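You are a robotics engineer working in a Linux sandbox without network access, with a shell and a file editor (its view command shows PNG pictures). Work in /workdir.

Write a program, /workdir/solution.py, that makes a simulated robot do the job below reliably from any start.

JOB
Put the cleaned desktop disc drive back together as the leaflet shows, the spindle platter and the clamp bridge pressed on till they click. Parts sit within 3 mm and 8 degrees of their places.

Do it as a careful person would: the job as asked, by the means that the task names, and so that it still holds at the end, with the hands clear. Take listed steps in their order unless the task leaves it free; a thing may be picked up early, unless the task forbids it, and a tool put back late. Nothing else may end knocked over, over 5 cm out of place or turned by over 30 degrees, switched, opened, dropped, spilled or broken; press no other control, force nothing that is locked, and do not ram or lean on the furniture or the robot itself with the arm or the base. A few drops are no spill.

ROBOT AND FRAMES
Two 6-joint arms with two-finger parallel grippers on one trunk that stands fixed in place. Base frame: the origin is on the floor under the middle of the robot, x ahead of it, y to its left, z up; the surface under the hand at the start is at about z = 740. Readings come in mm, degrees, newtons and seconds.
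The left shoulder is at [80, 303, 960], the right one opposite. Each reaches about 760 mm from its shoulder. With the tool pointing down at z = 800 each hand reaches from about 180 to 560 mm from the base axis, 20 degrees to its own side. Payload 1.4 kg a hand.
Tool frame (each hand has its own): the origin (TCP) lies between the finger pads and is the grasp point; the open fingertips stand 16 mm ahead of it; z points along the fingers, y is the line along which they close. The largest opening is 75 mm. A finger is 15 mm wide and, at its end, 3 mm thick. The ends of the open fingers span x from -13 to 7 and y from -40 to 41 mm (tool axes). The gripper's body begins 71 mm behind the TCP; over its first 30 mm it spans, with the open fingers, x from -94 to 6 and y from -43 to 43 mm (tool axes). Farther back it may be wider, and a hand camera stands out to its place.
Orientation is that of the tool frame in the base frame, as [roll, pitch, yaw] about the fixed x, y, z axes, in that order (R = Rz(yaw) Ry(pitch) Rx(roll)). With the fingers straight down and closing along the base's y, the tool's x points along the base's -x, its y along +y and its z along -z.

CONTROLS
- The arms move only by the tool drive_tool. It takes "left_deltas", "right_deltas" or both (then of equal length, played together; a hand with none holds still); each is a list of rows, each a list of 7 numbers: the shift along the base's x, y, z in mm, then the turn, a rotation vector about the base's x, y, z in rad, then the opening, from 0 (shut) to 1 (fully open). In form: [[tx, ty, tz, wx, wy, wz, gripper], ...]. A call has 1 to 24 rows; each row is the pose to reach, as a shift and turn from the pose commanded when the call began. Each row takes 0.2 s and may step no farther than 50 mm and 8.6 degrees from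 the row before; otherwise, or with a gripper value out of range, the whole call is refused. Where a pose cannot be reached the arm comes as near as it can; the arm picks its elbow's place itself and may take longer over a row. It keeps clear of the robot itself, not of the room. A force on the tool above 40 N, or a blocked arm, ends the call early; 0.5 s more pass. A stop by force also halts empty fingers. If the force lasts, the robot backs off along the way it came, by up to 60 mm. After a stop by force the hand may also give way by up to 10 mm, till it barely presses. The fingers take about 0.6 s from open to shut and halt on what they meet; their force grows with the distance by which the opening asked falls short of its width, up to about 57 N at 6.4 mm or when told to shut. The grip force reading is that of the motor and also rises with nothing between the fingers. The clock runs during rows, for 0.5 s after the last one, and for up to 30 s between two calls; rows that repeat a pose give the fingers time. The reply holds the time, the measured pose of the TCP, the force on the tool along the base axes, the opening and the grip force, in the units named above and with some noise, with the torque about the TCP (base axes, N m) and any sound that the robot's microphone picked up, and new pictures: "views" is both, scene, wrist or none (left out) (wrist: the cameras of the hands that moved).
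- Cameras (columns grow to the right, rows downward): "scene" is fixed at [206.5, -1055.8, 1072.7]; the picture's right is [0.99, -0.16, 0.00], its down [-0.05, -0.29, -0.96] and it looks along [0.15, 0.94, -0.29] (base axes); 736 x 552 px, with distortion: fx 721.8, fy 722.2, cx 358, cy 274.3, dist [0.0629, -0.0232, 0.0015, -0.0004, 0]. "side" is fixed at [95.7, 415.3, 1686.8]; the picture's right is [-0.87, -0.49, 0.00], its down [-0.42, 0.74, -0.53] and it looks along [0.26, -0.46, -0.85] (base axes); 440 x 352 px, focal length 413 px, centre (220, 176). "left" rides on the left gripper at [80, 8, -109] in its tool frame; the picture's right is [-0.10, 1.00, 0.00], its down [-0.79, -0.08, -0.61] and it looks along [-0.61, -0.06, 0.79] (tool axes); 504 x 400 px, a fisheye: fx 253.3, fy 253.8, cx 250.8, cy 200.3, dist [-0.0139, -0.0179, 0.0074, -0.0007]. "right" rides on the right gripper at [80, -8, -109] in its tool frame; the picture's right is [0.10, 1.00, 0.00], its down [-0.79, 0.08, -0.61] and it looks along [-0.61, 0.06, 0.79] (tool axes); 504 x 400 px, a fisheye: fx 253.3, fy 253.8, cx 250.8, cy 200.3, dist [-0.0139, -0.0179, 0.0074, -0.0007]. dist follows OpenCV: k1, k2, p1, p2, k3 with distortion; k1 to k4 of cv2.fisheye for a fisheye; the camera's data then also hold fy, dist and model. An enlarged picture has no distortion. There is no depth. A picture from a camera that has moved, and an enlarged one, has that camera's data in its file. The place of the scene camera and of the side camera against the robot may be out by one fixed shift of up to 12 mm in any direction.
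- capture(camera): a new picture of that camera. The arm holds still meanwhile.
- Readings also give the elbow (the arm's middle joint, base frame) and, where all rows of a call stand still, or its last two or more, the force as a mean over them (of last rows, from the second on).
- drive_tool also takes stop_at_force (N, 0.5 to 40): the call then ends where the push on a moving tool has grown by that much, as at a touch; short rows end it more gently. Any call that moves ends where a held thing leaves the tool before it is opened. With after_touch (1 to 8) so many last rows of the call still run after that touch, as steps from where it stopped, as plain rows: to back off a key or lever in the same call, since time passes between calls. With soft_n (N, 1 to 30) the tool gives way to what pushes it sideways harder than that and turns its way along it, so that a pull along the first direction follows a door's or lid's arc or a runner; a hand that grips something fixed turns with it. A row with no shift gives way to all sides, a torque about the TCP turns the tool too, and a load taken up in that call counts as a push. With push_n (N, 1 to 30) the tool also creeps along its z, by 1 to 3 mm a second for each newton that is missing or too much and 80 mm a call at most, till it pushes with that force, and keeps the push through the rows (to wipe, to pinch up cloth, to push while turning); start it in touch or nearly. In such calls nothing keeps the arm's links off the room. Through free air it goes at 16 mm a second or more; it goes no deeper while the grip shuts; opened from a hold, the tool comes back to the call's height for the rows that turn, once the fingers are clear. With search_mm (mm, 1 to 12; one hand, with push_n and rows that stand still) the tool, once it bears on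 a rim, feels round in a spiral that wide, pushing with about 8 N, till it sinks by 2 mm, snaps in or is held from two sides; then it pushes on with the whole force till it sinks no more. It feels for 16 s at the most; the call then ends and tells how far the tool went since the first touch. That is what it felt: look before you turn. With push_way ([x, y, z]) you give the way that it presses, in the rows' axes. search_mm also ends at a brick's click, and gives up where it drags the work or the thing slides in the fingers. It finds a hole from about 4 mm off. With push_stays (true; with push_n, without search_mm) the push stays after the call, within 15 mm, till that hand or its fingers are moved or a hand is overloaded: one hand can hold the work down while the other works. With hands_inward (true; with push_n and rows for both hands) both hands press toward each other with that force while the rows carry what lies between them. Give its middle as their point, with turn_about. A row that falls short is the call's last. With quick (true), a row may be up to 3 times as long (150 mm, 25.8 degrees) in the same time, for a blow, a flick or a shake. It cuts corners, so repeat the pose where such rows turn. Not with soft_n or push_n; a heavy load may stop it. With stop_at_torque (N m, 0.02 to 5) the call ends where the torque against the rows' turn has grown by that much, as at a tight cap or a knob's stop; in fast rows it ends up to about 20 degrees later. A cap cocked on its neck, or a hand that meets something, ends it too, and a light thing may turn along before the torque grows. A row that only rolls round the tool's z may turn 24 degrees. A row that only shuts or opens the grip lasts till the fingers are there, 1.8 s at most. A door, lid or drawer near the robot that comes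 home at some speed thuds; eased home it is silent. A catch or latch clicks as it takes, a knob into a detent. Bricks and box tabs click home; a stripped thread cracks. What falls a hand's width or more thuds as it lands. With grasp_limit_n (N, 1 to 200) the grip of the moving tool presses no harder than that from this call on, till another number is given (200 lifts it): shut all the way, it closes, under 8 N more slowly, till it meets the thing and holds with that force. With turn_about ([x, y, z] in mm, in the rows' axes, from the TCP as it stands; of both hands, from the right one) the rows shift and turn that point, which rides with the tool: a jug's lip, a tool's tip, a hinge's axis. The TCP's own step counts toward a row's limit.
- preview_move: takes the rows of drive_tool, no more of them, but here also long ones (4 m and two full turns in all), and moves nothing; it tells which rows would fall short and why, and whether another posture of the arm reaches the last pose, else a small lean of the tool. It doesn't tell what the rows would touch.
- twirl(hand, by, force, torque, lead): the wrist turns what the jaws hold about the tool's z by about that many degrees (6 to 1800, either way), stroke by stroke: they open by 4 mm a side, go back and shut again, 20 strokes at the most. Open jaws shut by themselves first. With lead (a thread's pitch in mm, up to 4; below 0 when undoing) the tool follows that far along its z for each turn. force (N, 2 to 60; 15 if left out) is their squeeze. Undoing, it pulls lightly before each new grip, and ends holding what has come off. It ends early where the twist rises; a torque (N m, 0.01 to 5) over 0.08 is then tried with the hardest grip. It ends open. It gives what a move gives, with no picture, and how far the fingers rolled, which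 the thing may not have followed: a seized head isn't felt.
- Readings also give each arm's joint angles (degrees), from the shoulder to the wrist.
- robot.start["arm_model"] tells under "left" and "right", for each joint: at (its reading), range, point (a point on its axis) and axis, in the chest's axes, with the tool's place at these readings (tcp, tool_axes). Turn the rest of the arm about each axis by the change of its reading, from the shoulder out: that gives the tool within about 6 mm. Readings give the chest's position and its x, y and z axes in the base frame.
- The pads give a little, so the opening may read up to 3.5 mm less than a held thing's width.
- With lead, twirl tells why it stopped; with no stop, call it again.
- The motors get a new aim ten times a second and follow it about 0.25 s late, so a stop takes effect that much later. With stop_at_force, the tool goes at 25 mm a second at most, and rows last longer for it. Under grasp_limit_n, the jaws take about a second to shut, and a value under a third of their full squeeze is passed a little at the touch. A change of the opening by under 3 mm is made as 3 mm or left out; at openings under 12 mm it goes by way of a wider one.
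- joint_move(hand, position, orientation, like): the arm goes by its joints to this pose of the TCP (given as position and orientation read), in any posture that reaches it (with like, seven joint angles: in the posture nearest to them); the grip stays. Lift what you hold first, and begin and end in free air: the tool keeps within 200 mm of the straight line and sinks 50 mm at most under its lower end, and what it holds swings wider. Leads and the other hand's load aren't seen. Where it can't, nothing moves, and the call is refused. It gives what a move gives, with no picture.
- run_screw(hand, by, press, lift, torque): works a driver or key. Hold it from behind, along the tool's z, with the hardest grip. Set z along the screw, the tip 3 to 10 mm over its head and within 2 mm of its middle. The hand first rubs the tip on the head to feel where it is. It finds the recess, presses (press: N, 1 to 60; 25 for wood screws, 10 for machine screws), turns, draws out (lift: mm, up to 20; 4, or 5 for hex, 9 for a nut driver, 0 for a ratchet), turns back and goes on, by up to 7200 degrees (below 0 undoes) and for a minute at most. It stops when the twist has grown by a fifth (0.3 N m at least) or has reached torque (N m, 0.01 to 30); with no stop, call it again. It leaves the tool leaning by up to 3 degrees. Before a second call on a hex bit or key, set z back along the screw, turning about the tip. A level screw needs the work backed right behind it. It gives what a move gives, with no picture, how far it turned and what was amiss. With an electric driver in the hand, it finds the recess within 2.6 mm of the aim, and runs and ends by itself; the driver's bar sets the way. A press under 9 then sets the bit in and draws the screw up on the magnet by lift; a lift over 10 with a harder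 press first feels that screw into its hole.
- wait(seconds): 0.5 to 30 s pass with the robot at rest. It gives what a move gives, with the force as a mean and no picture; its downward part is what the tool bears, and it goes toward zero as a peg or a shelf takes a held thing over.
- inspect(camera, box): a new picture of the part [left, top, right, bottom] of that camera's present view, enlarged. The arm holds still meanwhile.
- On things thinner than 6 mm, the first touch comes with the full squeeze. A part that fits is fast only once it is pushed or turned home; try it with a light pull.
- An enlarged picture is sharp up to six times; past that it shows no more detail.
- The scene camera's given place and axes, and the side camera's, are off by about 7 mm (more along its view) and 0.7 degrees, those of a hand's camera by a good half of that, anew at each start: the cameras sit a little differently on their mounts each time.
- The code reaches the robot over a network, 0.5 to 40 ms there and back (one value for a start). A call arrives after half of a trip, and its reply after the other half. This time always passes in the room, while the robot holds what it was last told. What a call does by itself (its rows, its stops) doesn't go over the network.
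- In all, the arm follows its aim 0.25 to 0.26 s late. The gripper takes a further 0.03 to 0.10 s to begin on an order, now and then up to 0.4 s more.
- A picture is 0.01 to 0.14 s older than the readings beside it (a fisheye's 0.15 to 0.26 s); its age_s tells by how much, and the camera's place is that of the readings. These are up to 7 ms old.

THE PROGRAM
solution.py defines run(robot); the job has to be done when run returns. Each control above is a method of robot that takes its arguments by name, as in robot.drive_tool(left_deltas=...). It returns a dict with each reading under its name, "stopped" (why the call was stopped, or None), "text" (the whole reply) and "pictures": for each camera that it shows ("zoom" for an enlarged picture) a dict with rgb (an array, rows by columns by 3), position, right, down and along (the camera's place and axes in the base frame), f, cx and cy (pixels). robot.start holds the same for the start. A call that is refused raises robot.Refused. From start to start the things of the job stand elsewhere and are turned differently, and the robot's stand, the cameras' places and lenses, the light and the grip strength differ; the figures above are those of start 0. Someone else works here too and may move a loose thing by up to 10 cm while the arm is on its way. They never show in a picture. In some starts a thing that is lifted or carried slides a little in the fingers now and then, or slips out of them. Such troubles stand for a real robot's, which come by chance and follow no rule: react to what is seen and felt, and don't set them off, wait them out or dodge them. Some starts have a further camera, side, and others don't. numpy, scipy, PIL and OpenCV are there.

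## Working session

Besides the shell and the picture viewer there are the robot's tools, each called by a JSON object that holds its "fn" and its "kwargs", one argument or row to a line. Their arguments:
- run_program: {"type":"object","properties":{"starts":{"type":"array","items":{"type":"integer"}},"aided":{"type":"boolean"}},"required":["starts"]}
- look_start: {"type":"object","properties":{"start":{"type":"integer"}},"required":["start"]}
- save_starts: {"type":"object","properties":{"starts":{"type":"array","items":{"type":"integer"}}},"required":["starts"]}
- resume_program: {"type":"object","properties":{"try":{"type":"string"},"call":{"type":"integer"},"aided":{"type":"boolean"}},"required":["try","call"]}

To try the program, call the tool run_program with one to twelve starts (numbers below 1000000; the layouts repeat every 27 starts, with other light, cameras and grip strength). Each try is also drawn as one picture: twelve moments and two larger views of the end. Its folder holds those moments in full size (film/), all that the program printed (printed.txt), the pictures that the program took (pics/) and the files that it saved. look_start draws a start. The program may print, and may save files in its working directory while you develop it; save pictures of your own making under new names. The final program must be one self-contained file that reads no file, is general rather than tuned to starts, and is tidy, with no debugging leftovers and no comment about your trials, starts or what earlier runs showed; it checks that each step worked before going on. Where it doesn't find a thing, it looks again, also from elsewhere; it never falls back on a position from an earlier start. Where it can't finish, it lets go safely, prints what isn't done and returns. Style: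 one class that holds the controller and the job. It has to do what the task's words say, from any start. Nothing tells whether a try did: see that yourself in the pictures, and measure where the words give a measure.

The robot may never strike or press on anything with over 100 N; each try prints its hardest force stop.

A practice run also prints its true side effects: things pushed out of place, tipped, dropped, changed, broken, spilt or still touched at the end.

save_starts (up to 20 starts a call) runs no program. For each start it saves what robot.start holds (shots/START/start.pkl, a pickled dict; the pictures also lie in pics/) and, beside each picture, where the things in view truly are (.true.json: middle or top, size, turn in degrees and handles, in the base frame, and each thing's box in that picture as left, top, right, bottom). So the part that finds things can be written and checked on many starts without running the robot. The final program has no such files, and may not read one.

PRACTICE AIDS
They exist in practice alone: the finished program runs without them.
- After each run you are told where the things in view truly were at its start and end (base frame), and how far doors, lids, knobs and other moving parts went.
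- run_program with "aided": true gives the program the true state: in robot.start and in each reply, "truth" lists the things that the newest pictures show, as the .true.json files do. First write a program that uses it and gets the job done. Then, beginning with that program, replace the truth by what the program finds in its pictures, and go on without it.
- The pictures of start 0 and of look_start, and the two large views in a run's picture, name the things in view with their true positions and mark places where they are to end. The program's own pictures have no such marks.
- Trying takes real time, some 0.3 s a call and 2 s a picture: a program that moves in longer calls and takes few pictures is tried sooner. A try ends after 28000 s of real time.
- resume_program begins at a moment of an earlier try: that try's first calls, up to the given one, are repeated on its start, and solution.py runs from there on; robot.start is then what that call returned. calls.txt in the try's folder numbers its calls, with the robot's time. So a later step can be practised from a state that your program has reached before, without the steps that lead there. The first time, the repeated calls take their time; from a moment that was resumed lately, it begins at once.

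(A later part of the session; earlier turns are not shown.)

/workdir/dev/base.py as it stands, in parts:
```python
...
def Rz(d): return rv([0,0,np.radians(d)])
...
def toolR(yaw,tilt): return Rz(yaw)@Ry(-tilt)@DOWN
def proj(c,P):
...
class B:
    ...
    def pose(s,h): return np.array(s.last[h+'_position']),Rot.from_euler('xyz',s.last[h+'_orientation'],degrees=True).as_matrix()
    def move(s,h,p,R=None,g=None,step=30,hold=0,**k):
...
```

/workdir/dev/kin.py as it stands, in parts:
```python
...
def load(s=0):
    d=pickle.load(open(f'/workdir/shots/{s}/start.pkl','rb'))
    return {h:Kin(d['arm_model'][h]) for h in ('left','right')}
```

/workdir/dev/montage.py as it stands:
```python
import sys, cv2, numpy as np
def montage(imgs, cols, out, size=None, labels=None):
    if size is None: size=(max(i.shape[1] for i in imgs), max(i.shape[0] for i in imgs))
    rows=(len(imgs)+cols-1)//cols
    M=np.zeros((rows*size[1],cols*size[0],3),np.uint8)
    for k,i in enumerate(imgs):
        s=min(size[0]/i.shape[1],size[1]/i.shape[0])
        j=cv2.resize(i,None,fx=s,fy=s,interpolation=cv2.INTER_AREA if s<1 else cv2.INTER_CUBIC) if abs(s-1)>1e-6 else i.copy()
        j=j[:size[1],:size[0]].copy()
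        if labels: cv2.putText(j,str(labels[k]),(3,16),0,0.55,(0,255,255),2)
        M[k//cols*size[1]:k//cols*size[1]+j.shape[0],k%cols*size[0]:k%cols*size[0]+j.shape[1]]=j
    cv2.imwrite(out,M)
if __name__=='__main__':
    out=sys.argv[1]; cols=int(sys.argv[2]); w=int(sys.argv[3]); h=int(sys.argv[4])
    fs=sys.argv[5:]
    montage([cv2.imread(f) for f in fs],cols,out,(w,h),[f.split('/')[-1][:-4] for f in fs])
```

View /workdir/view/a.png

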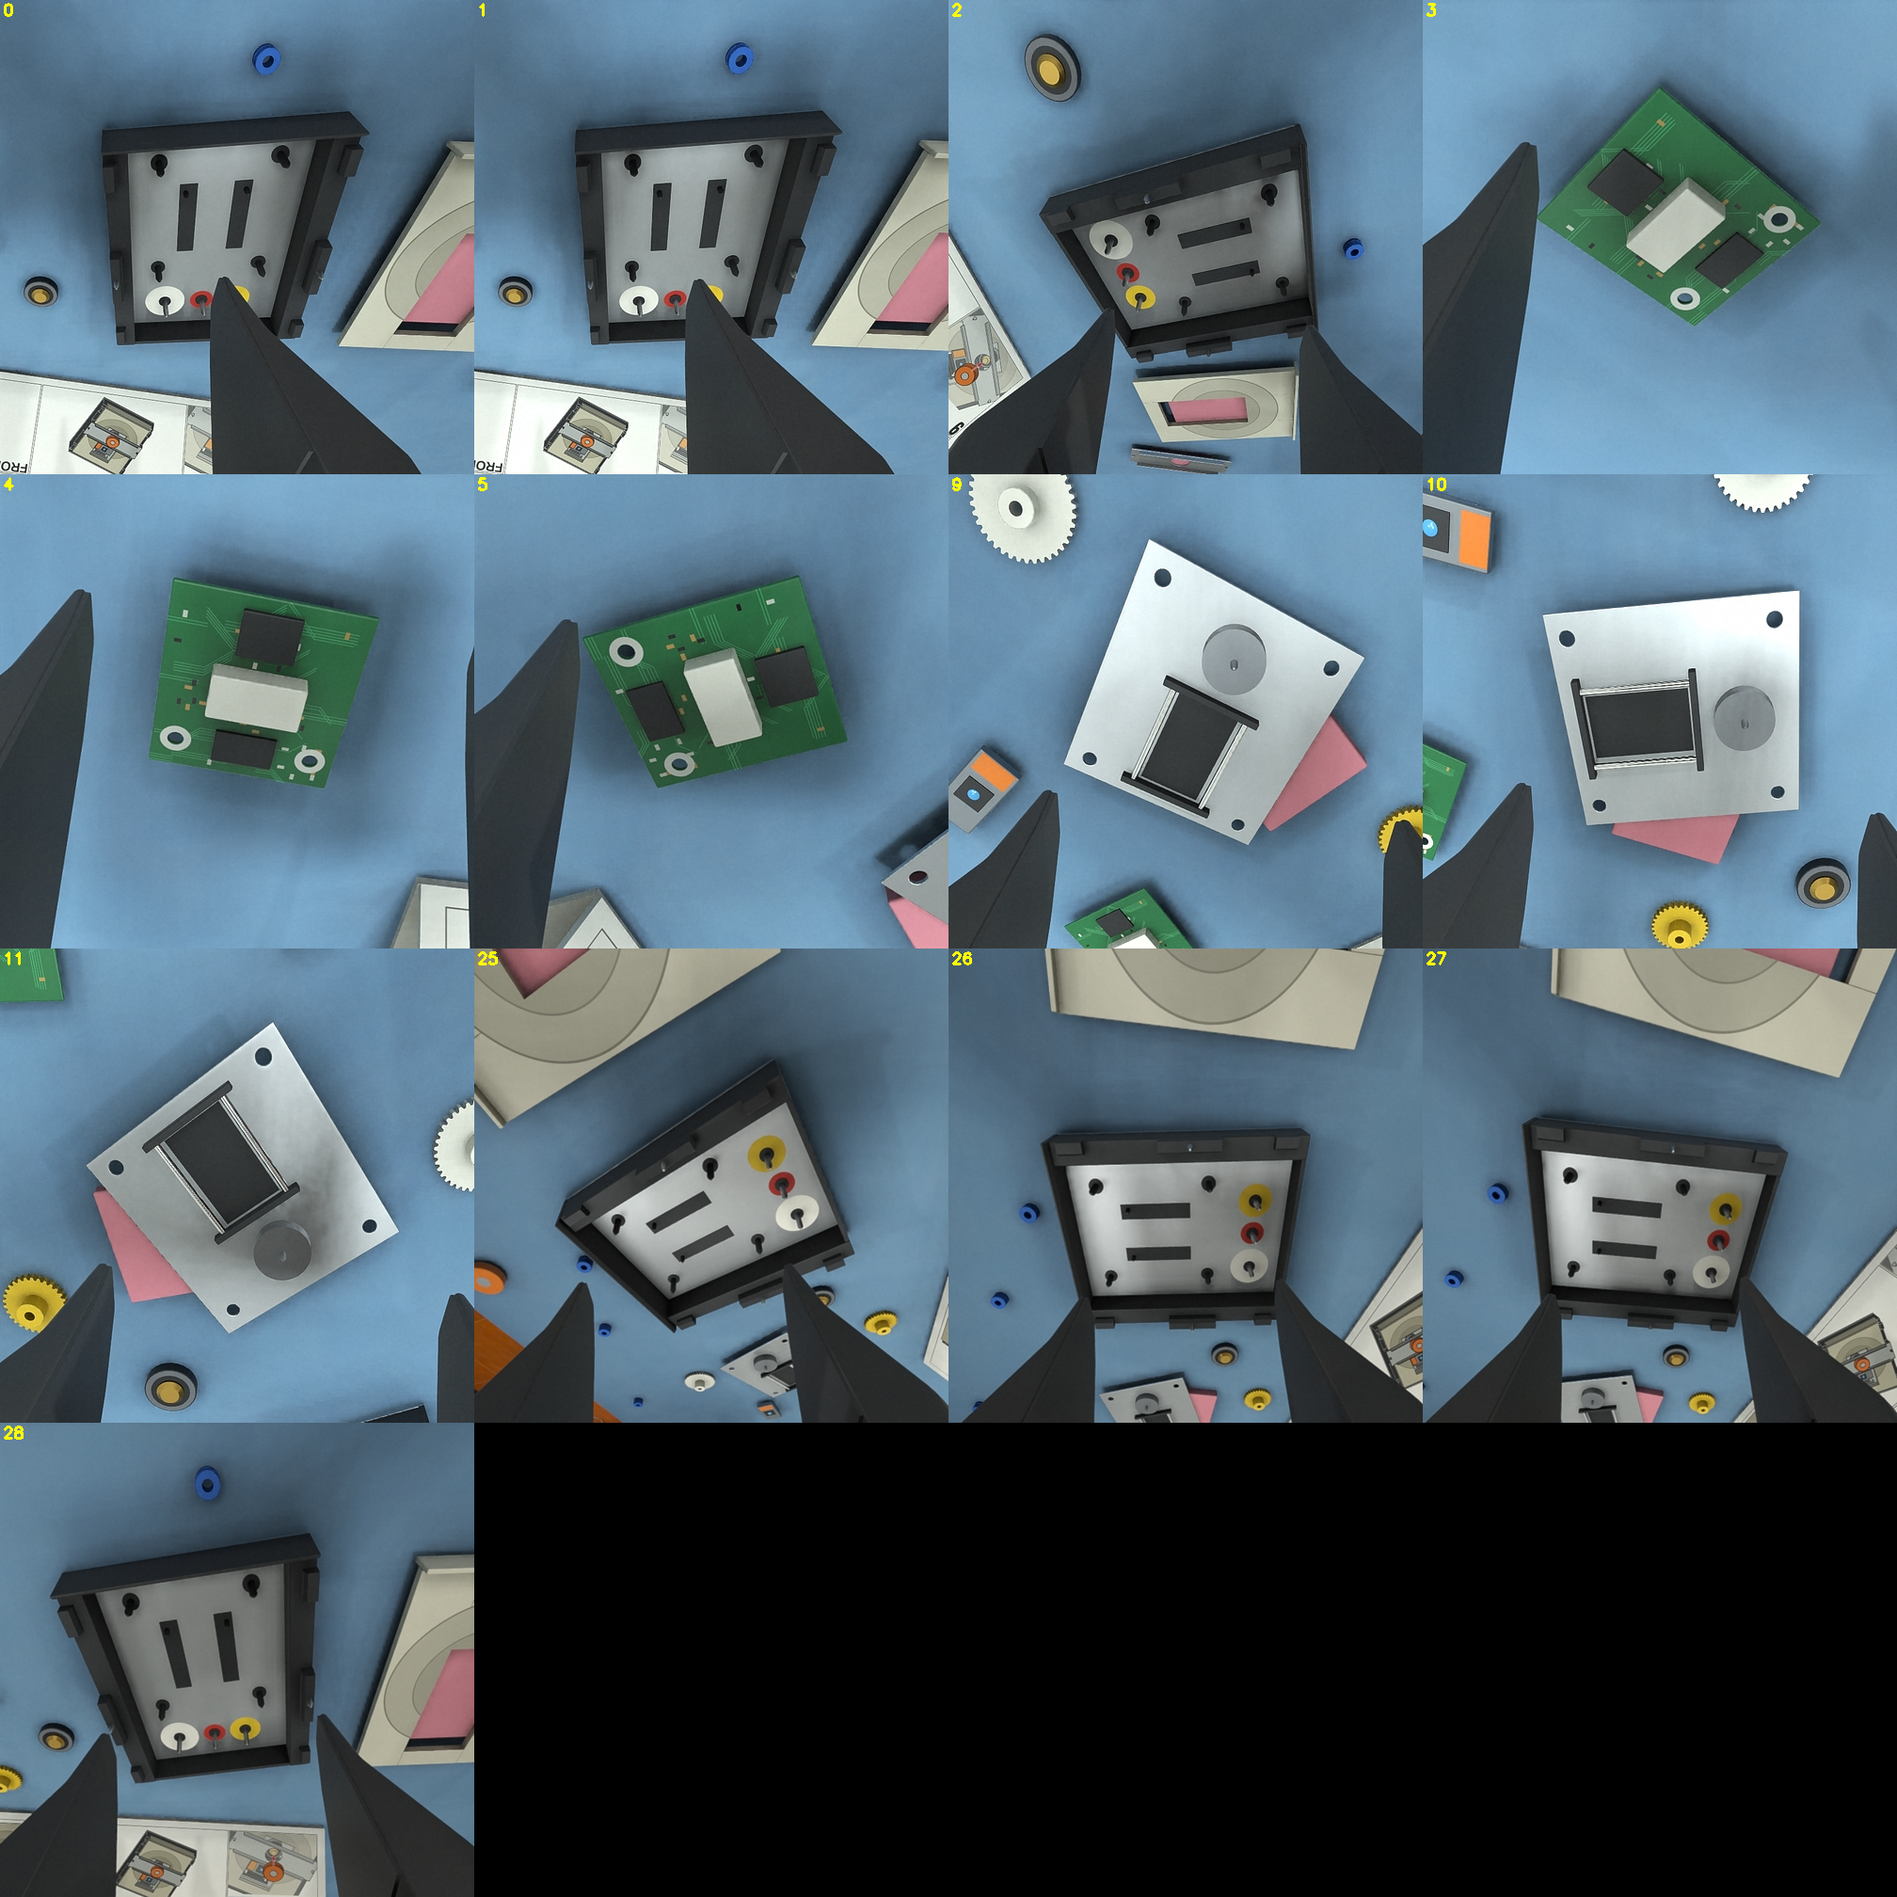

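View /workdir/view/b.png

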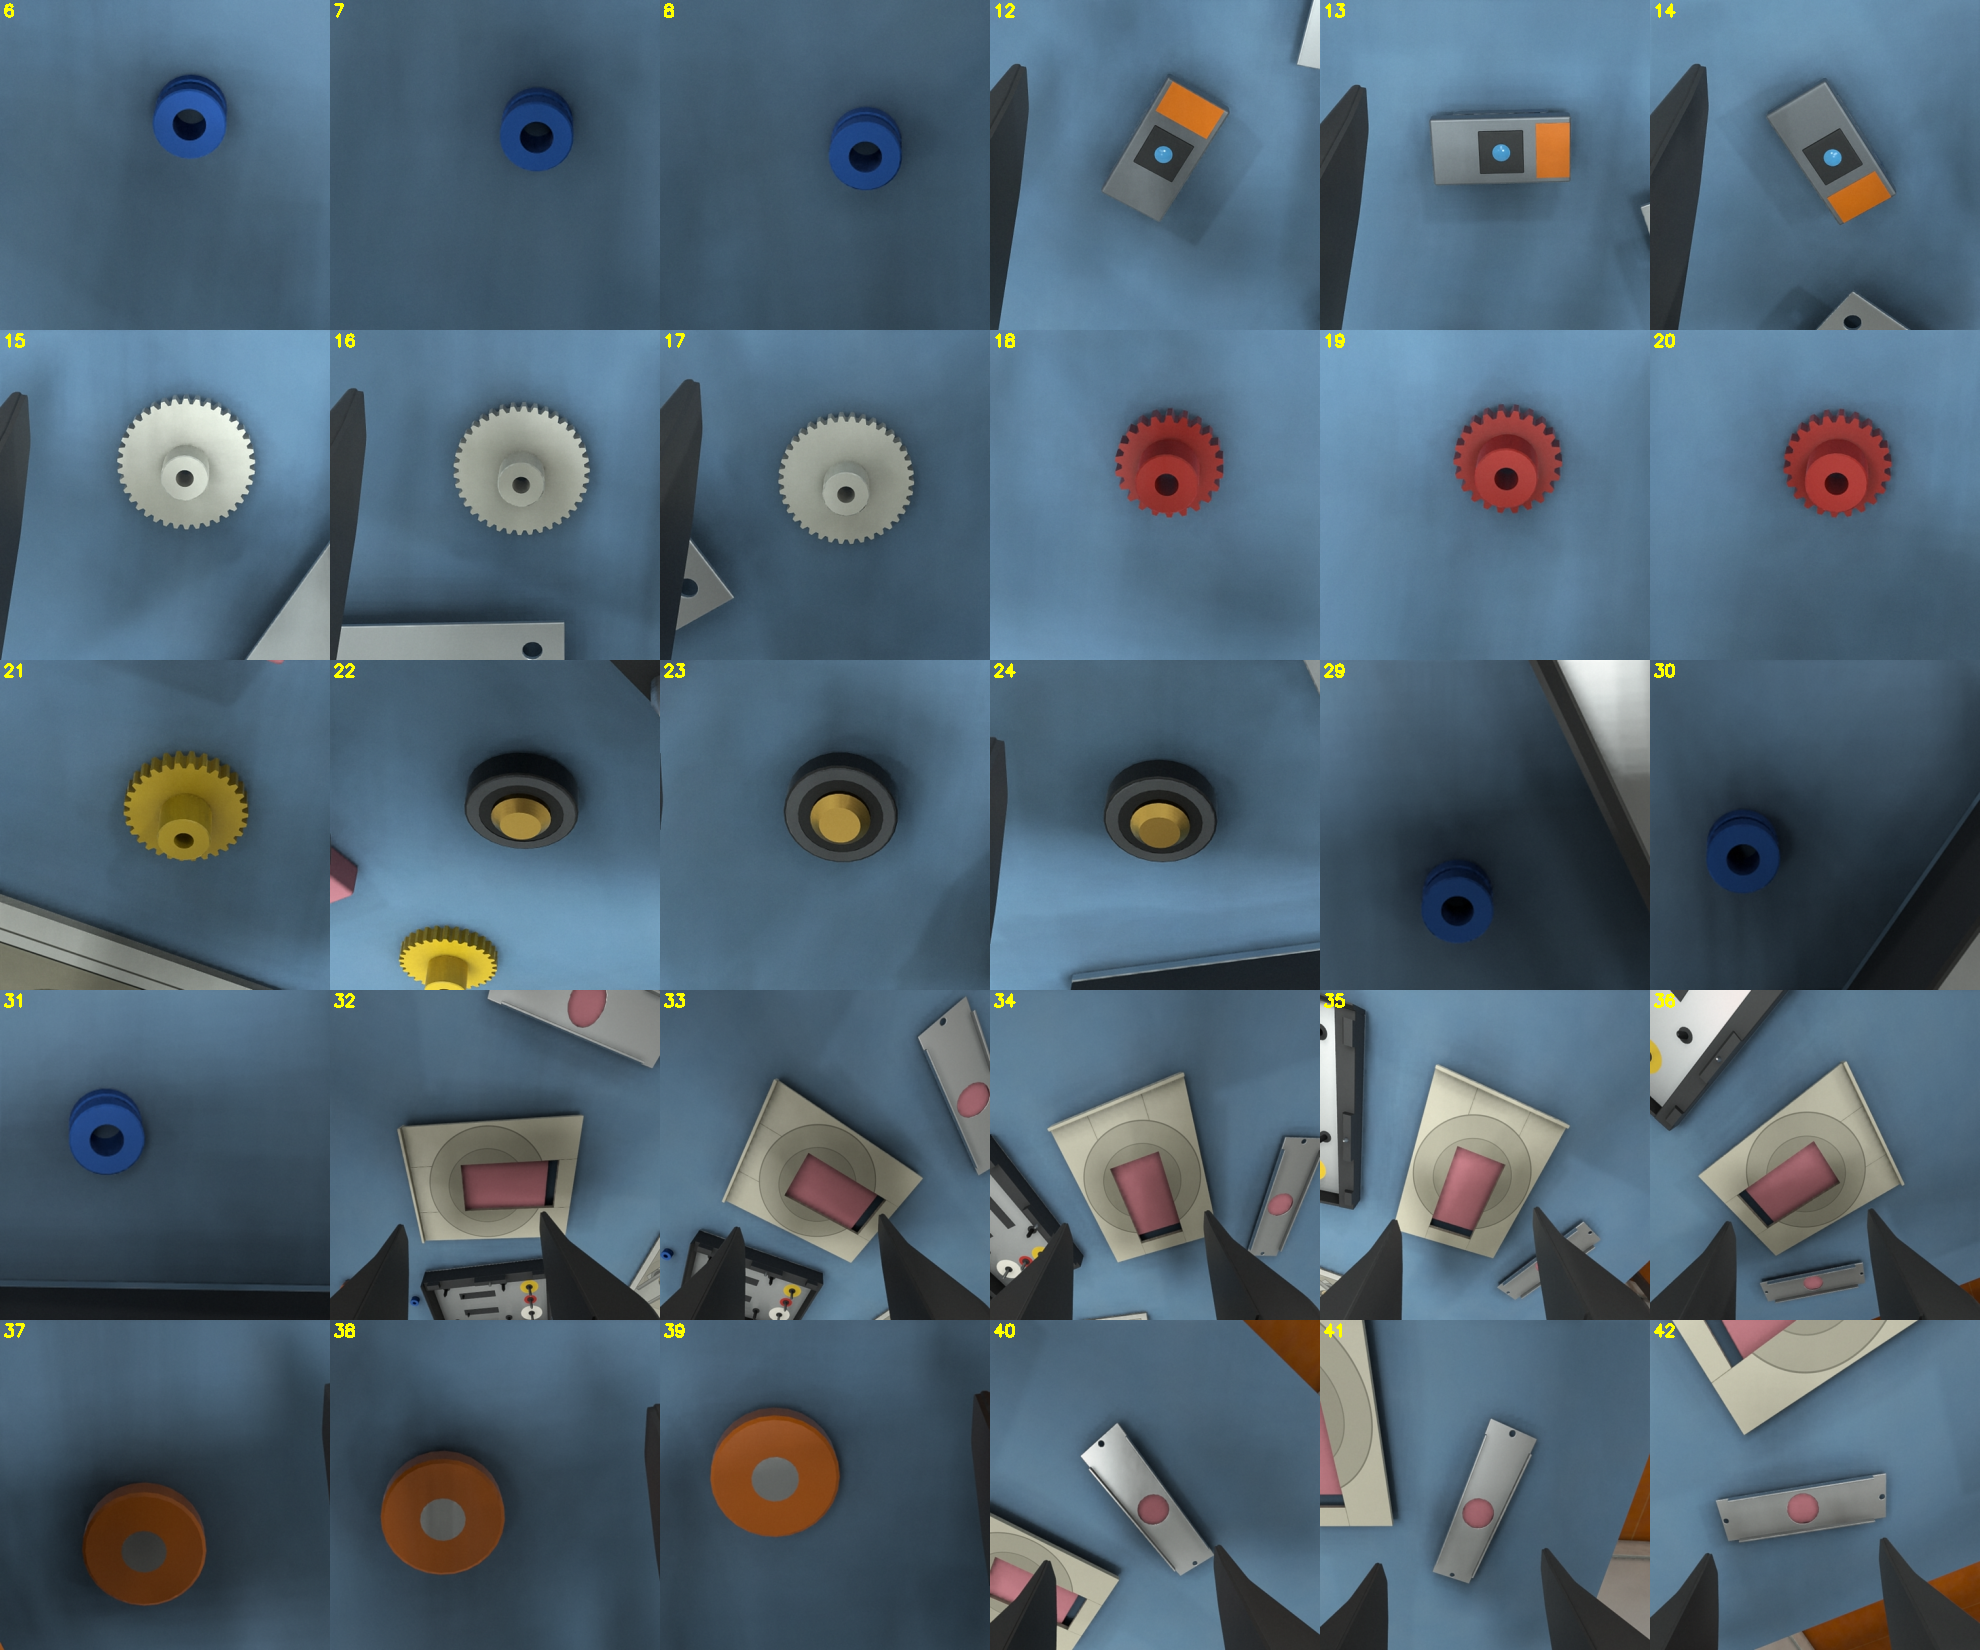

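```bash
cd /workdir
cat dev/base.py > solution.py; cat >> solution.py <<'E'
def run(robot):
    b=B(robot); T=robot.start['truth']; c=robot.start['pictures']['scene']; out=[]
    def zoom(X,rad,t):
        u=proj(c,np.array(X))[0]; r=max(46,c['f']*rad/np.linalg.norm(X-c['position']))
        box=[max(0,u[0]-r*1.333),max(0,u[1]-r),min(736,u[0]+r*1.333),min(552,u[1]+r)]
        if box[2]-box[0]<40 or box[3]-box[1]<40: return
        out.append(dict(name=t['name'],hand='scene',truth=t,pic=robot.inspect(camera='scene',box=[int(v) for v in box])['pictures']['zoom']))
    done=set()
    for t in T:
        if 'size' not in t or 'pad' in t['name'] or 'box' in t['name'] or t['name'] in done: continue
        done.add(t['name']); zoom(np.array(t['centre']),max(t['size'][:2])*.5+8,t)
    pickle.dump(out,open('views.pkl','wb'))
    ch=[t for t in T if t['name']=='drive chassis'][0]
    if abs(ch['centre'][0]-431)<1:
        h='right'; R=toolR(ch['yaw']-90,0); X=np.array(ch['centre'])+Rz(ch['yaw'])@[-66,0,8]
        b.move(h,X+[0,0,60],R,44/75,hold=2); b.move(h,X+[0,0,60],R,views='wrist')
        print(b.move(h,X,R,stop_at_force=10,views='wrist')['right_position'])
        r=b.move(h,b.pose(h)[0],R,0,hold=4,views='wrist'); print(r['right_grip_width'],r['right_grasp_force'],r['right_wrist_force'])
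        r=b.move(h,b.pose(h)[0]+[0,0,50],R,step=8,hold=3,views='both'); print(r['right_position'],r['right_grip_width'],r['right_wrist_force'],r['right_ft_torque'],r['truth'][0])
        r=b.move(h,b.pose(h)[0]+[-60,30,0],Rz(40)@R,step=8,hold=3,views='both'); print(r['right_position'],r['right_grip_width'],r['right_wrist_force'],r['truth'][0])
        r=b.move(h,b.pose(h)[0]+[0,0,-52],step=8,hold=3,views='both',stop_at_force=10); print(r['right_position'],r['right_grip_width'],r['right_wrist_force'],r['truth'][0])
        b.move(h,b.pose(h)[0],g=.5,hold=3); b.move(h,b.pose(h)[0]+[0,0,100])
E
```

```text
(no output)
```

{"fn": "run_program", "kwargs": {
  "starts": [0,23,17,15,9],
  "aided": true
}}

```text
start 0: the program ran to its end; ended at 21 s after 21 calls; force stops 0; side effects: none; picture: runs/007_start0/film.png
truly, at the start (base frame, mm): drive chassis middle [431.0, -151.0, 762.0], turned 79.0 degrees; controller board middle [616.0, -402.0, 753.0], turned -82.0 degrees; rubber damper middle [494.0, -271.0, 744.0], turned 115.0 degrees; rubber damper middle [366.0, -303.0, 744.0], turned 124.0 degrees; rubber damper middle [464.0, -381.0, 744.0], turned 77.0 degrees; rubber damper middle [500.0, -430.0, 744.0], turned 104.0 degrees; motor deck middle [611.0, -218.0, 754.0], turned -176.0 degrees; laser pickup middle [511.0, -492.0, 745.0], turned 56.0 degrees; large gear middle [365.0, -463.0, 747.0], turned 48.0 degrees; small gear middle [335.0, -559.0, 747.0], turned 113.0 degrees; medium gear middle [654.0, -317.0, 747.0], turned 146.0 degrees; disc loader middle [478.0, 84.0, 756.0], turned -70.0 degrees; clamp disc middle [300.0, -9.0, 746.0], turned 24.0 degrees; spindle platter middle [317.0, -280.0, 745.0], turned 51.0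 degrees; clamp bridge middle [507.0, 283.0, 753.0], turned -36.0 degrees; antistatic pad middle [507.0, 283.0, 744.0], turned -126.0 degrees
truly, at the end (base frame, mm): drive chassis middle [332.0, -137.0, 762.0], turned 118.0 degrees; controller board middle [616.0, -402.0, 753.0], turned -82.0 degrees; rubber damper middle [494.0, -271.0, 744.0], turned 115.0 degrees; rubber damper middle [366.0, -303.0, 744.0], turned 124.0 degrees; rubber damper middle [464.0, -381.0, 744.0], turned 77.0 degrees; rubber damper middle [500.0, -430.0, 744.0], turned 104.0 degrees; motor deck middle [611.0, -218.0, 754.0], turned -176.0 degrees; laser pickup middle [511.0, -492.0, 745.0], turned 56.0 degrees; large gear middle [365.0, -463.0, 747.0], turned 48.0 degrees; small gear middle [335.0, -559.0, 747.0], turned 113.0 degrees; medium gear middle [654.0, -317.0, 747.0], turned 146.0 degrees; disc loader middle [478.0, 84.0, 756.0], turned -70.0 degrees; clamp disc middle [300.0, -9.0, 746.0], turned 24.0 degrees; spindle platter middle [317.0, -280.0, 745.0], turned 51.0 degrees; clamp bridge middle [507.0, 283.0, 753.0], turned -36.0 degrees; antistatic pad middle [553.0, -284.0, 745.0], turned -89.0 degrees
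[419.3, -215.5, 771.5]
14.8 56.6 [-1.7, -0.7, 0.0]
[414.7, -220.8, 804.8] 14.8 [0.3, 0.2, -5.4] [-0.23, 0.04, 0.02] {'name': 'drive chassis', 'centre': [427.0, -158.0, 792.0], 'size': [146.0, 170.0, 44.0], 'yaw': 79.0, 'tilt': 3, 'foot_top_z': [765.0, 819.0]}
[361.7, -191.1, 810.0] 14.8 [1.1, 0.3, -4.6] {'name': 'drive chassis', 'centre': [332.0, -137.0, 800.0], 'size': [146.0, 170.0, 44.0], 'yaw': 118.0, 'tilt': 0, 'foot_top_z': [777.0, 823.0]}
[362.7, -190.4, 771.8] 14.8 [1.0, -0.3, 1.3] {'name': 'drive chassis', 'centre': [332.0, -137.0, 763.0], 'size': [146.0, 170.0, 44.0], 'yaw': 118.0, 'tilt': 1, 'foot_top_z': [740.0, 786.0]}

start 23: the program ran to its end; ended at 0 s after 12 calls; force stops 0; side effects: none; picture: runs/007_start23/film.png
truly, at the start (base frame, mm): drive chassis middle [346.0, 173.0, 762.0], turned -94.0 degrees; controller board middle [576.0, -174.0, 753.0], turned -91.0 degrees; rubber damper middle [287.0, -71.0, 744.0], turned 110.0 degrees; rubber damper middle [349.0, 37.0, 744.0], turned 32.0 degrees; rubber damper middle [421.0, -213.0, 744.0], turned -28.0 degrees; rubber damper middle [360.0, -141.0, 744.0], turned -76.0 degrees; motor deck middle [521.0, -43.0, 756.0], turned -82.0 degrees; laser pickup middle [298.0, 22.0, 745.0], turned 123.0 degrees; large gear middle [521.0, 99.0, 747.0], turned 171.0 degrees; small gear middle [399.0, -129.0, 747.0], turned -111.0 degrees; medium gear middle [690.0, -172.0, 747.0], turned 99.0 degrees; disc loader middle [482.0, 346.0, 756.0], turned -94.0 degrees; clamp disc middle [502.0, 206.0, 746.0], turned -133.0 degrees; spindle platter middle [290.0, -286.0, 745.0], turned -38.0 degrees; clamp bridge middle [459.0, 515.0, 753.0], turned 19.0 degrees; flat return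 box left lid wing middle [361.0, -597.0, 741.0], turned to 0.0 degrees (shut 90.0, open 0.0)
truly, at the end (base frame, mm): drive chassis middle [346.0, 173.0, 762.0], turned -94.0 degrees; controller board middle [576.0, -174.0, 753.0], turned -91.0 degrees; rubber damper middle [287.0, -71.0, 744.0], turned 110.0 degrees; rubber damper middle [349.0, 37.0, 744.0], turned 32.0 degrees; rubber damper middle [421.0, -213.0, 744.0], turned -28.0 degrees; rubber damper middle [360.0, -141.0, 744.0], turned -76.0 degrees; motor deck middle [521.0, -43.0, 756.0], turned -82.0 degrees; laser pickup middle [298.0, 22.0, 745.0], turned 123.0 degrees; large gear middle [521.0, 99.0, 747.0], turned 171.0 degrees; small gear middle [399.0, -129.0, 747.0], turned -111.0 degrees; medium gear middle [690.0, -172.0, 747.0], turned 99.0 degrees; disc loader middle [482.0, 346.0, 756.0], turned -94.0 degrees; clamp disc middle [502.0, 206.0, 746.0], turned -133.0 degrees; spindle platter middle [290.0, -286.0, 745.0], turned -38.0 degrees; clamp bridge middle [459.0, 515.0, 753.0], turned 19.0 degrees; flat return box left lid wing middle [361.0, -597.0, 741.0], turned to 0.0 degrees (shut 90.0, open 0.0)
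truly, parts that move: flat return box left lid wing turns from 90 (shut) to 0 (open) degrees: 0 at the start, 0 to 0 on the way, 0 at the end

start 17: the program ran to its end; ended at 0 s after 12 calls; force stops 0; side effects: none; picture: runs/007_start17/film.png
truly, at the start (base frame, mm): drive chassis middle [593.0, 71.0, 762.0], turned -102.0 degrees; controller board middle [476.0, -304.0, 753.0], turned -66.0 degrees; rubber damper middle [658.0, -305.0, 744.0], turned -166.0 degrees; rubber damper middle [580.0, -229.0, 744.0], turned 38.0 degrees; rubber damper middle [538.0, -266.0, 744.0], turned -22.0 degrees; rubber damper middle [382.0, -17.0, 744.0], turned -15.0 degrees; motor deck middle [478.0, -118.0, 758.0], turned 61.0 degrees; laser pickup middle [391.0, -252.0, 745.0], turned 146.0 degrees; large gear middle [436.0, 9.0, 747.0], turned -164.0 degrees; small gear middle [646.0, -215.0, 747.0], turned -175.0 degrees; medium gear middle [390.0, -402.0, 747.0], turned -34.0 degrees; disc loader middle [589.0, 272.0, 756.0], turned -89.0 degrees; clamp disc middle [360.0, 76.0, 746.0], turned -153.0 degrees; spindle platter middle [349.0, -125.0, 745.0], turned -87.0 degrees; clamp bridge middle [447.0, 404.0, 753.0], turned 21.0 degrees; antistatic pad middle [480.0, -93.0, 745.0], turned -64.0 degrees
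truly, at the end (base frame, mm): drive chassis middle [593.0, 71.0, 762.0], turned -102.0 degrees; controller board middle [476.0, -304.0, 753.0], turned -66.0 degrees; rubber damper middle [658.0, -305.0, 744.0], turned -166.0 degrees; rubber damper middle [580.0, -229.0, 744.0], turned 38.0 degrees; rubber damper middle [538.0, -266.0, 744.0], turned -22.0 degrees; rubber damper middle [382.0, -17.0, 744.0], turned -15.0 degrees; motor deck middle [478.0, -118.0, 758.0], turned 61.0 degrees; laser pickup middle [391.0, -252.0, 745.0], turned 146.0 degrees; large gear middle [436.0, 9.0, 747.0], turned -164.0 degrees; small gear middle [646.0, -215.0, 747.0], turned -175.0 degrees; medium gear middle [390.0, -402.0, 747.0], turned -34.0 degrees; disc loader middle [589.0, 272.0, 756.0], turned -89.0 degrees; clamp disc middle [360.0, 76.0, 746.0], turned -153.0 degrees; spindle platter middle [349.0, -125.0, 745.0], turned -87.0 degrees; clamp bridge middle [447.0, 404.0, 753.0], turned 21.0 degrees; antistatic pad middle [480.0, -93.0, 745.0], turned -64.0 degrees

start 15: the program ran to its end; ended at 1 s after 12 calls; force stops 0; side effects: none; picture: runs/007_start15/film.png
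truly, at the start (base frame, mm): drive chassis middle [571.0, 39.0, 762.0], turned -84.0 degrees; controller board middle [548.0, -268.0, 753.0], turned -63.0 degrees; rubber damper middle [497.0, 163.0, 744.0], turned 105.0 degrees; rubber damper middle [450.0, 9.0, 744.0], turned -102.0 degrees; rubber damper middle [380.0, -354.0, 744.0], turned 154.0 degrees; rubber damper middle [720.0, -159.0, 744.0], turned -53.0 degrees; motor deck middle [579.0, -141.0, 758.0], turned -88.0 degrees; laser pickup middle [577.0, -388.0, 745.0], turned 107.0 degrees; large gear middle [391.0, 125.0, 747.0], turned -95.0 degrees; small gear middle [413.0, 42.0, 747.0], turned 153.0 degrees; medium gear middle [427.0, -171.0, 747.0], turned 123.0 degrees; disc loader middle [629.0, 239.0, 756.0], turned -85.0 degrees; clamp disc middle [461.0, 231.0, 746.0], turned 18.0 degrees; spindle platter middle [625.0, -327.0, 745.0], turned 137.0 degrees; clamp bridge middle [545.0, 405.0, 753.0], turned -11.0 degrees; flat return box left lid wing middle [461.0, -697.0, 741.0], turned to 0.0 degrees (shut 90.0, open 0.0)
truly, at the end (base frame, mm): drive chassis middle [571.0, 39.0, 762.0], turned -84.0 degrees; controller board middle [548.0, -268.0, 753.0], turned -63.0 degrees; rubber damper middle [497.0, 163.0, 744.0], turned 105.0 degrees; rubber damper middle [450.0, 9.0, 744.0], turned -102.0 degrees; rubber damper middle [380.0, -354.0, 744.0], turned 154.0 degrees; rubber damper middle [720.0, -159.0, 744.0], turned -53.0 degrees; motor deck middle [579.0, -141.0, 758.0], turned -88.0 degrees; laser pickup middle [577.0, -388.0, 745.0], turned 107.0 degrees; large gear middle [391.0, 125.0, 747.0], turned -95.0 degrees; small gear middle [413.0, 42.0, 747.0], turned 153.0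 degrees; medium gear middle [427.0, -171.0, 747.0], turned 123.0 degrees; disc loader middle [629.0, 239.0, 756.0], turned -85.0 degrees; clamp disc middle [461.0, 231.0, 746.0], turned 18.0 degrees; spindle platter middle [625.0, -327.0, 745.0], turned 137.0 degrees; clamp bridge middle [545.0, 405.0, 753.0], turned -11.0 degrees; flat return box left lid wing middle [461.0, -697.0, 741.0], turned to 0.0 degrees (shut 90.0, open 0.0)
truly, parts that move: flat return box left lid wing turns from 90 (shut) to 0 (open) degrees: 0 at the start, 0 to 0 on the way, 0 at the end

start 9: the program ran to its end; ended at 1 s after 12 calls; force stops 0; side effects: none; picture: runs/007_start9/film.png
truly, at the start (base frame, mm): drive chassis middle [469.0, 102.0, 762.0], turned -82.0 degrees; controller board middle [645.0, -193.0, 753.0], turned -72.0 degrees; rubber damper middle [629.0, 65.0, 744.0], turned 111.0 degrees; rubber damper middle [633.0, -271.0, 744.0], turned -171.0 degrees; rubber damper middle [637.0, 28.0, 744.0], turned -38.0 degrees; rubber damper middle [332.0, -175.0, 744.0], turned -149.0 degrees; motor deck middle [389.0, -70.0, 748.0], turned 136.0 degrees; laser pickup middle [348.0, -243.0, 745.0], turned -90.0 degrees; large gear middle [561.0, 242.0, 747.0], turned 167.0 degrees; small gear middle [547.0, -251.0, 747.0], turned -157.0 degrees; medium gear middle [528.0, -183.0, 747.0], turned -126.0 degrees; disc loader middle [416.0, 298.0, 756.0], turned -90.0 degrees; clamp disc middle [311.0, 95.0, 746.0], turned 57.0 degrees; spindle platter middle [438.0, -198.0, 745.0], turned 176.0 degrees; clamp bridge middle [483.0, 479.0, 753.0], turned 27.0 degrees; antistatic pad middle [420.0, 298.0, 747.0], turned -90.0 degrees
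truly, at the end (base frame, mm): drive chassis middle [469.0, 102.0, 762.0], turned -82.0 degrees; controller board middle [645.0, -193.0, 753.0], turned -72.0 degrees; rubber damper middle [629.0, 65.0, 744.0], turned 111.0 degrees; rubber damper middle [633.0, -271.0, 744.0], turned -171.0 degrees; rubber damper middle [637.0, 28.0, 744.0], turned -38.0 degrees; rubber damper middle [332.0, -175.0, 744.0], turned -149.0 degrees; motor deck middle [389.0, -70.0, 748.0], turned 136.0 degrees; laser pickup middle [348.0, -243.0, 745.0], turned -90.0 degrees; large gear middle [561.0, 242.0, 747.0], turned 167.0 degrees; small gear middle [547.0, -251.0, 747.0], turned -157.0 degrees; medium gear middle [528.0, -183.0, 747.0], turned -126.0 degrees; disc loader middle [416.0, 298.0, 756.0], turned -90.0 degrees; clamp disc middle [311.0, 95.0, 746.0], turned 57.0 degrees; spindle platter middle [438.0, -198.0, 745.0], turned 176.0 degrees; clamp bridge middle [483.0, 479.0, 753.0], turned 27.0 degrees; antistatic pad middle [420.0, 298.0, 747.0], turned -90.0 degrees
```

```bash
cd /workdir
python3 - <<'E'
import pickle,sys,cv2,numpy as np
sys.path.insert(0,'dev')
from montage import montage
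V={s:pickle.load(open(f'runs/007_start{s}/views.pkl','rb')) for s in (0,23,17,15,9)}
g=lambda im:(255*(im/255.)**.6).astype(np.uint8)
ims=[(s,v) for s in (23,17,15,9) for v in V[s] if 'chassis' in v['name']]
montage([g(v['pic']['rgb'][...,::-1]) for s,v in ims],2,'view/a.png',(920,690),[s for s,v in ims])
ims=[(s,v) for s in (0,23) for v in V[s] if 'chassis' not in v['name']]
def crop(v):
    im=v['pic']['rgb'][...,::-1]
    return im
montage([g(crop(v)) for s,v in ims],5,'view/b.png',(400,300),[s for s,v in ims])
E
```

```text
(no output)
```

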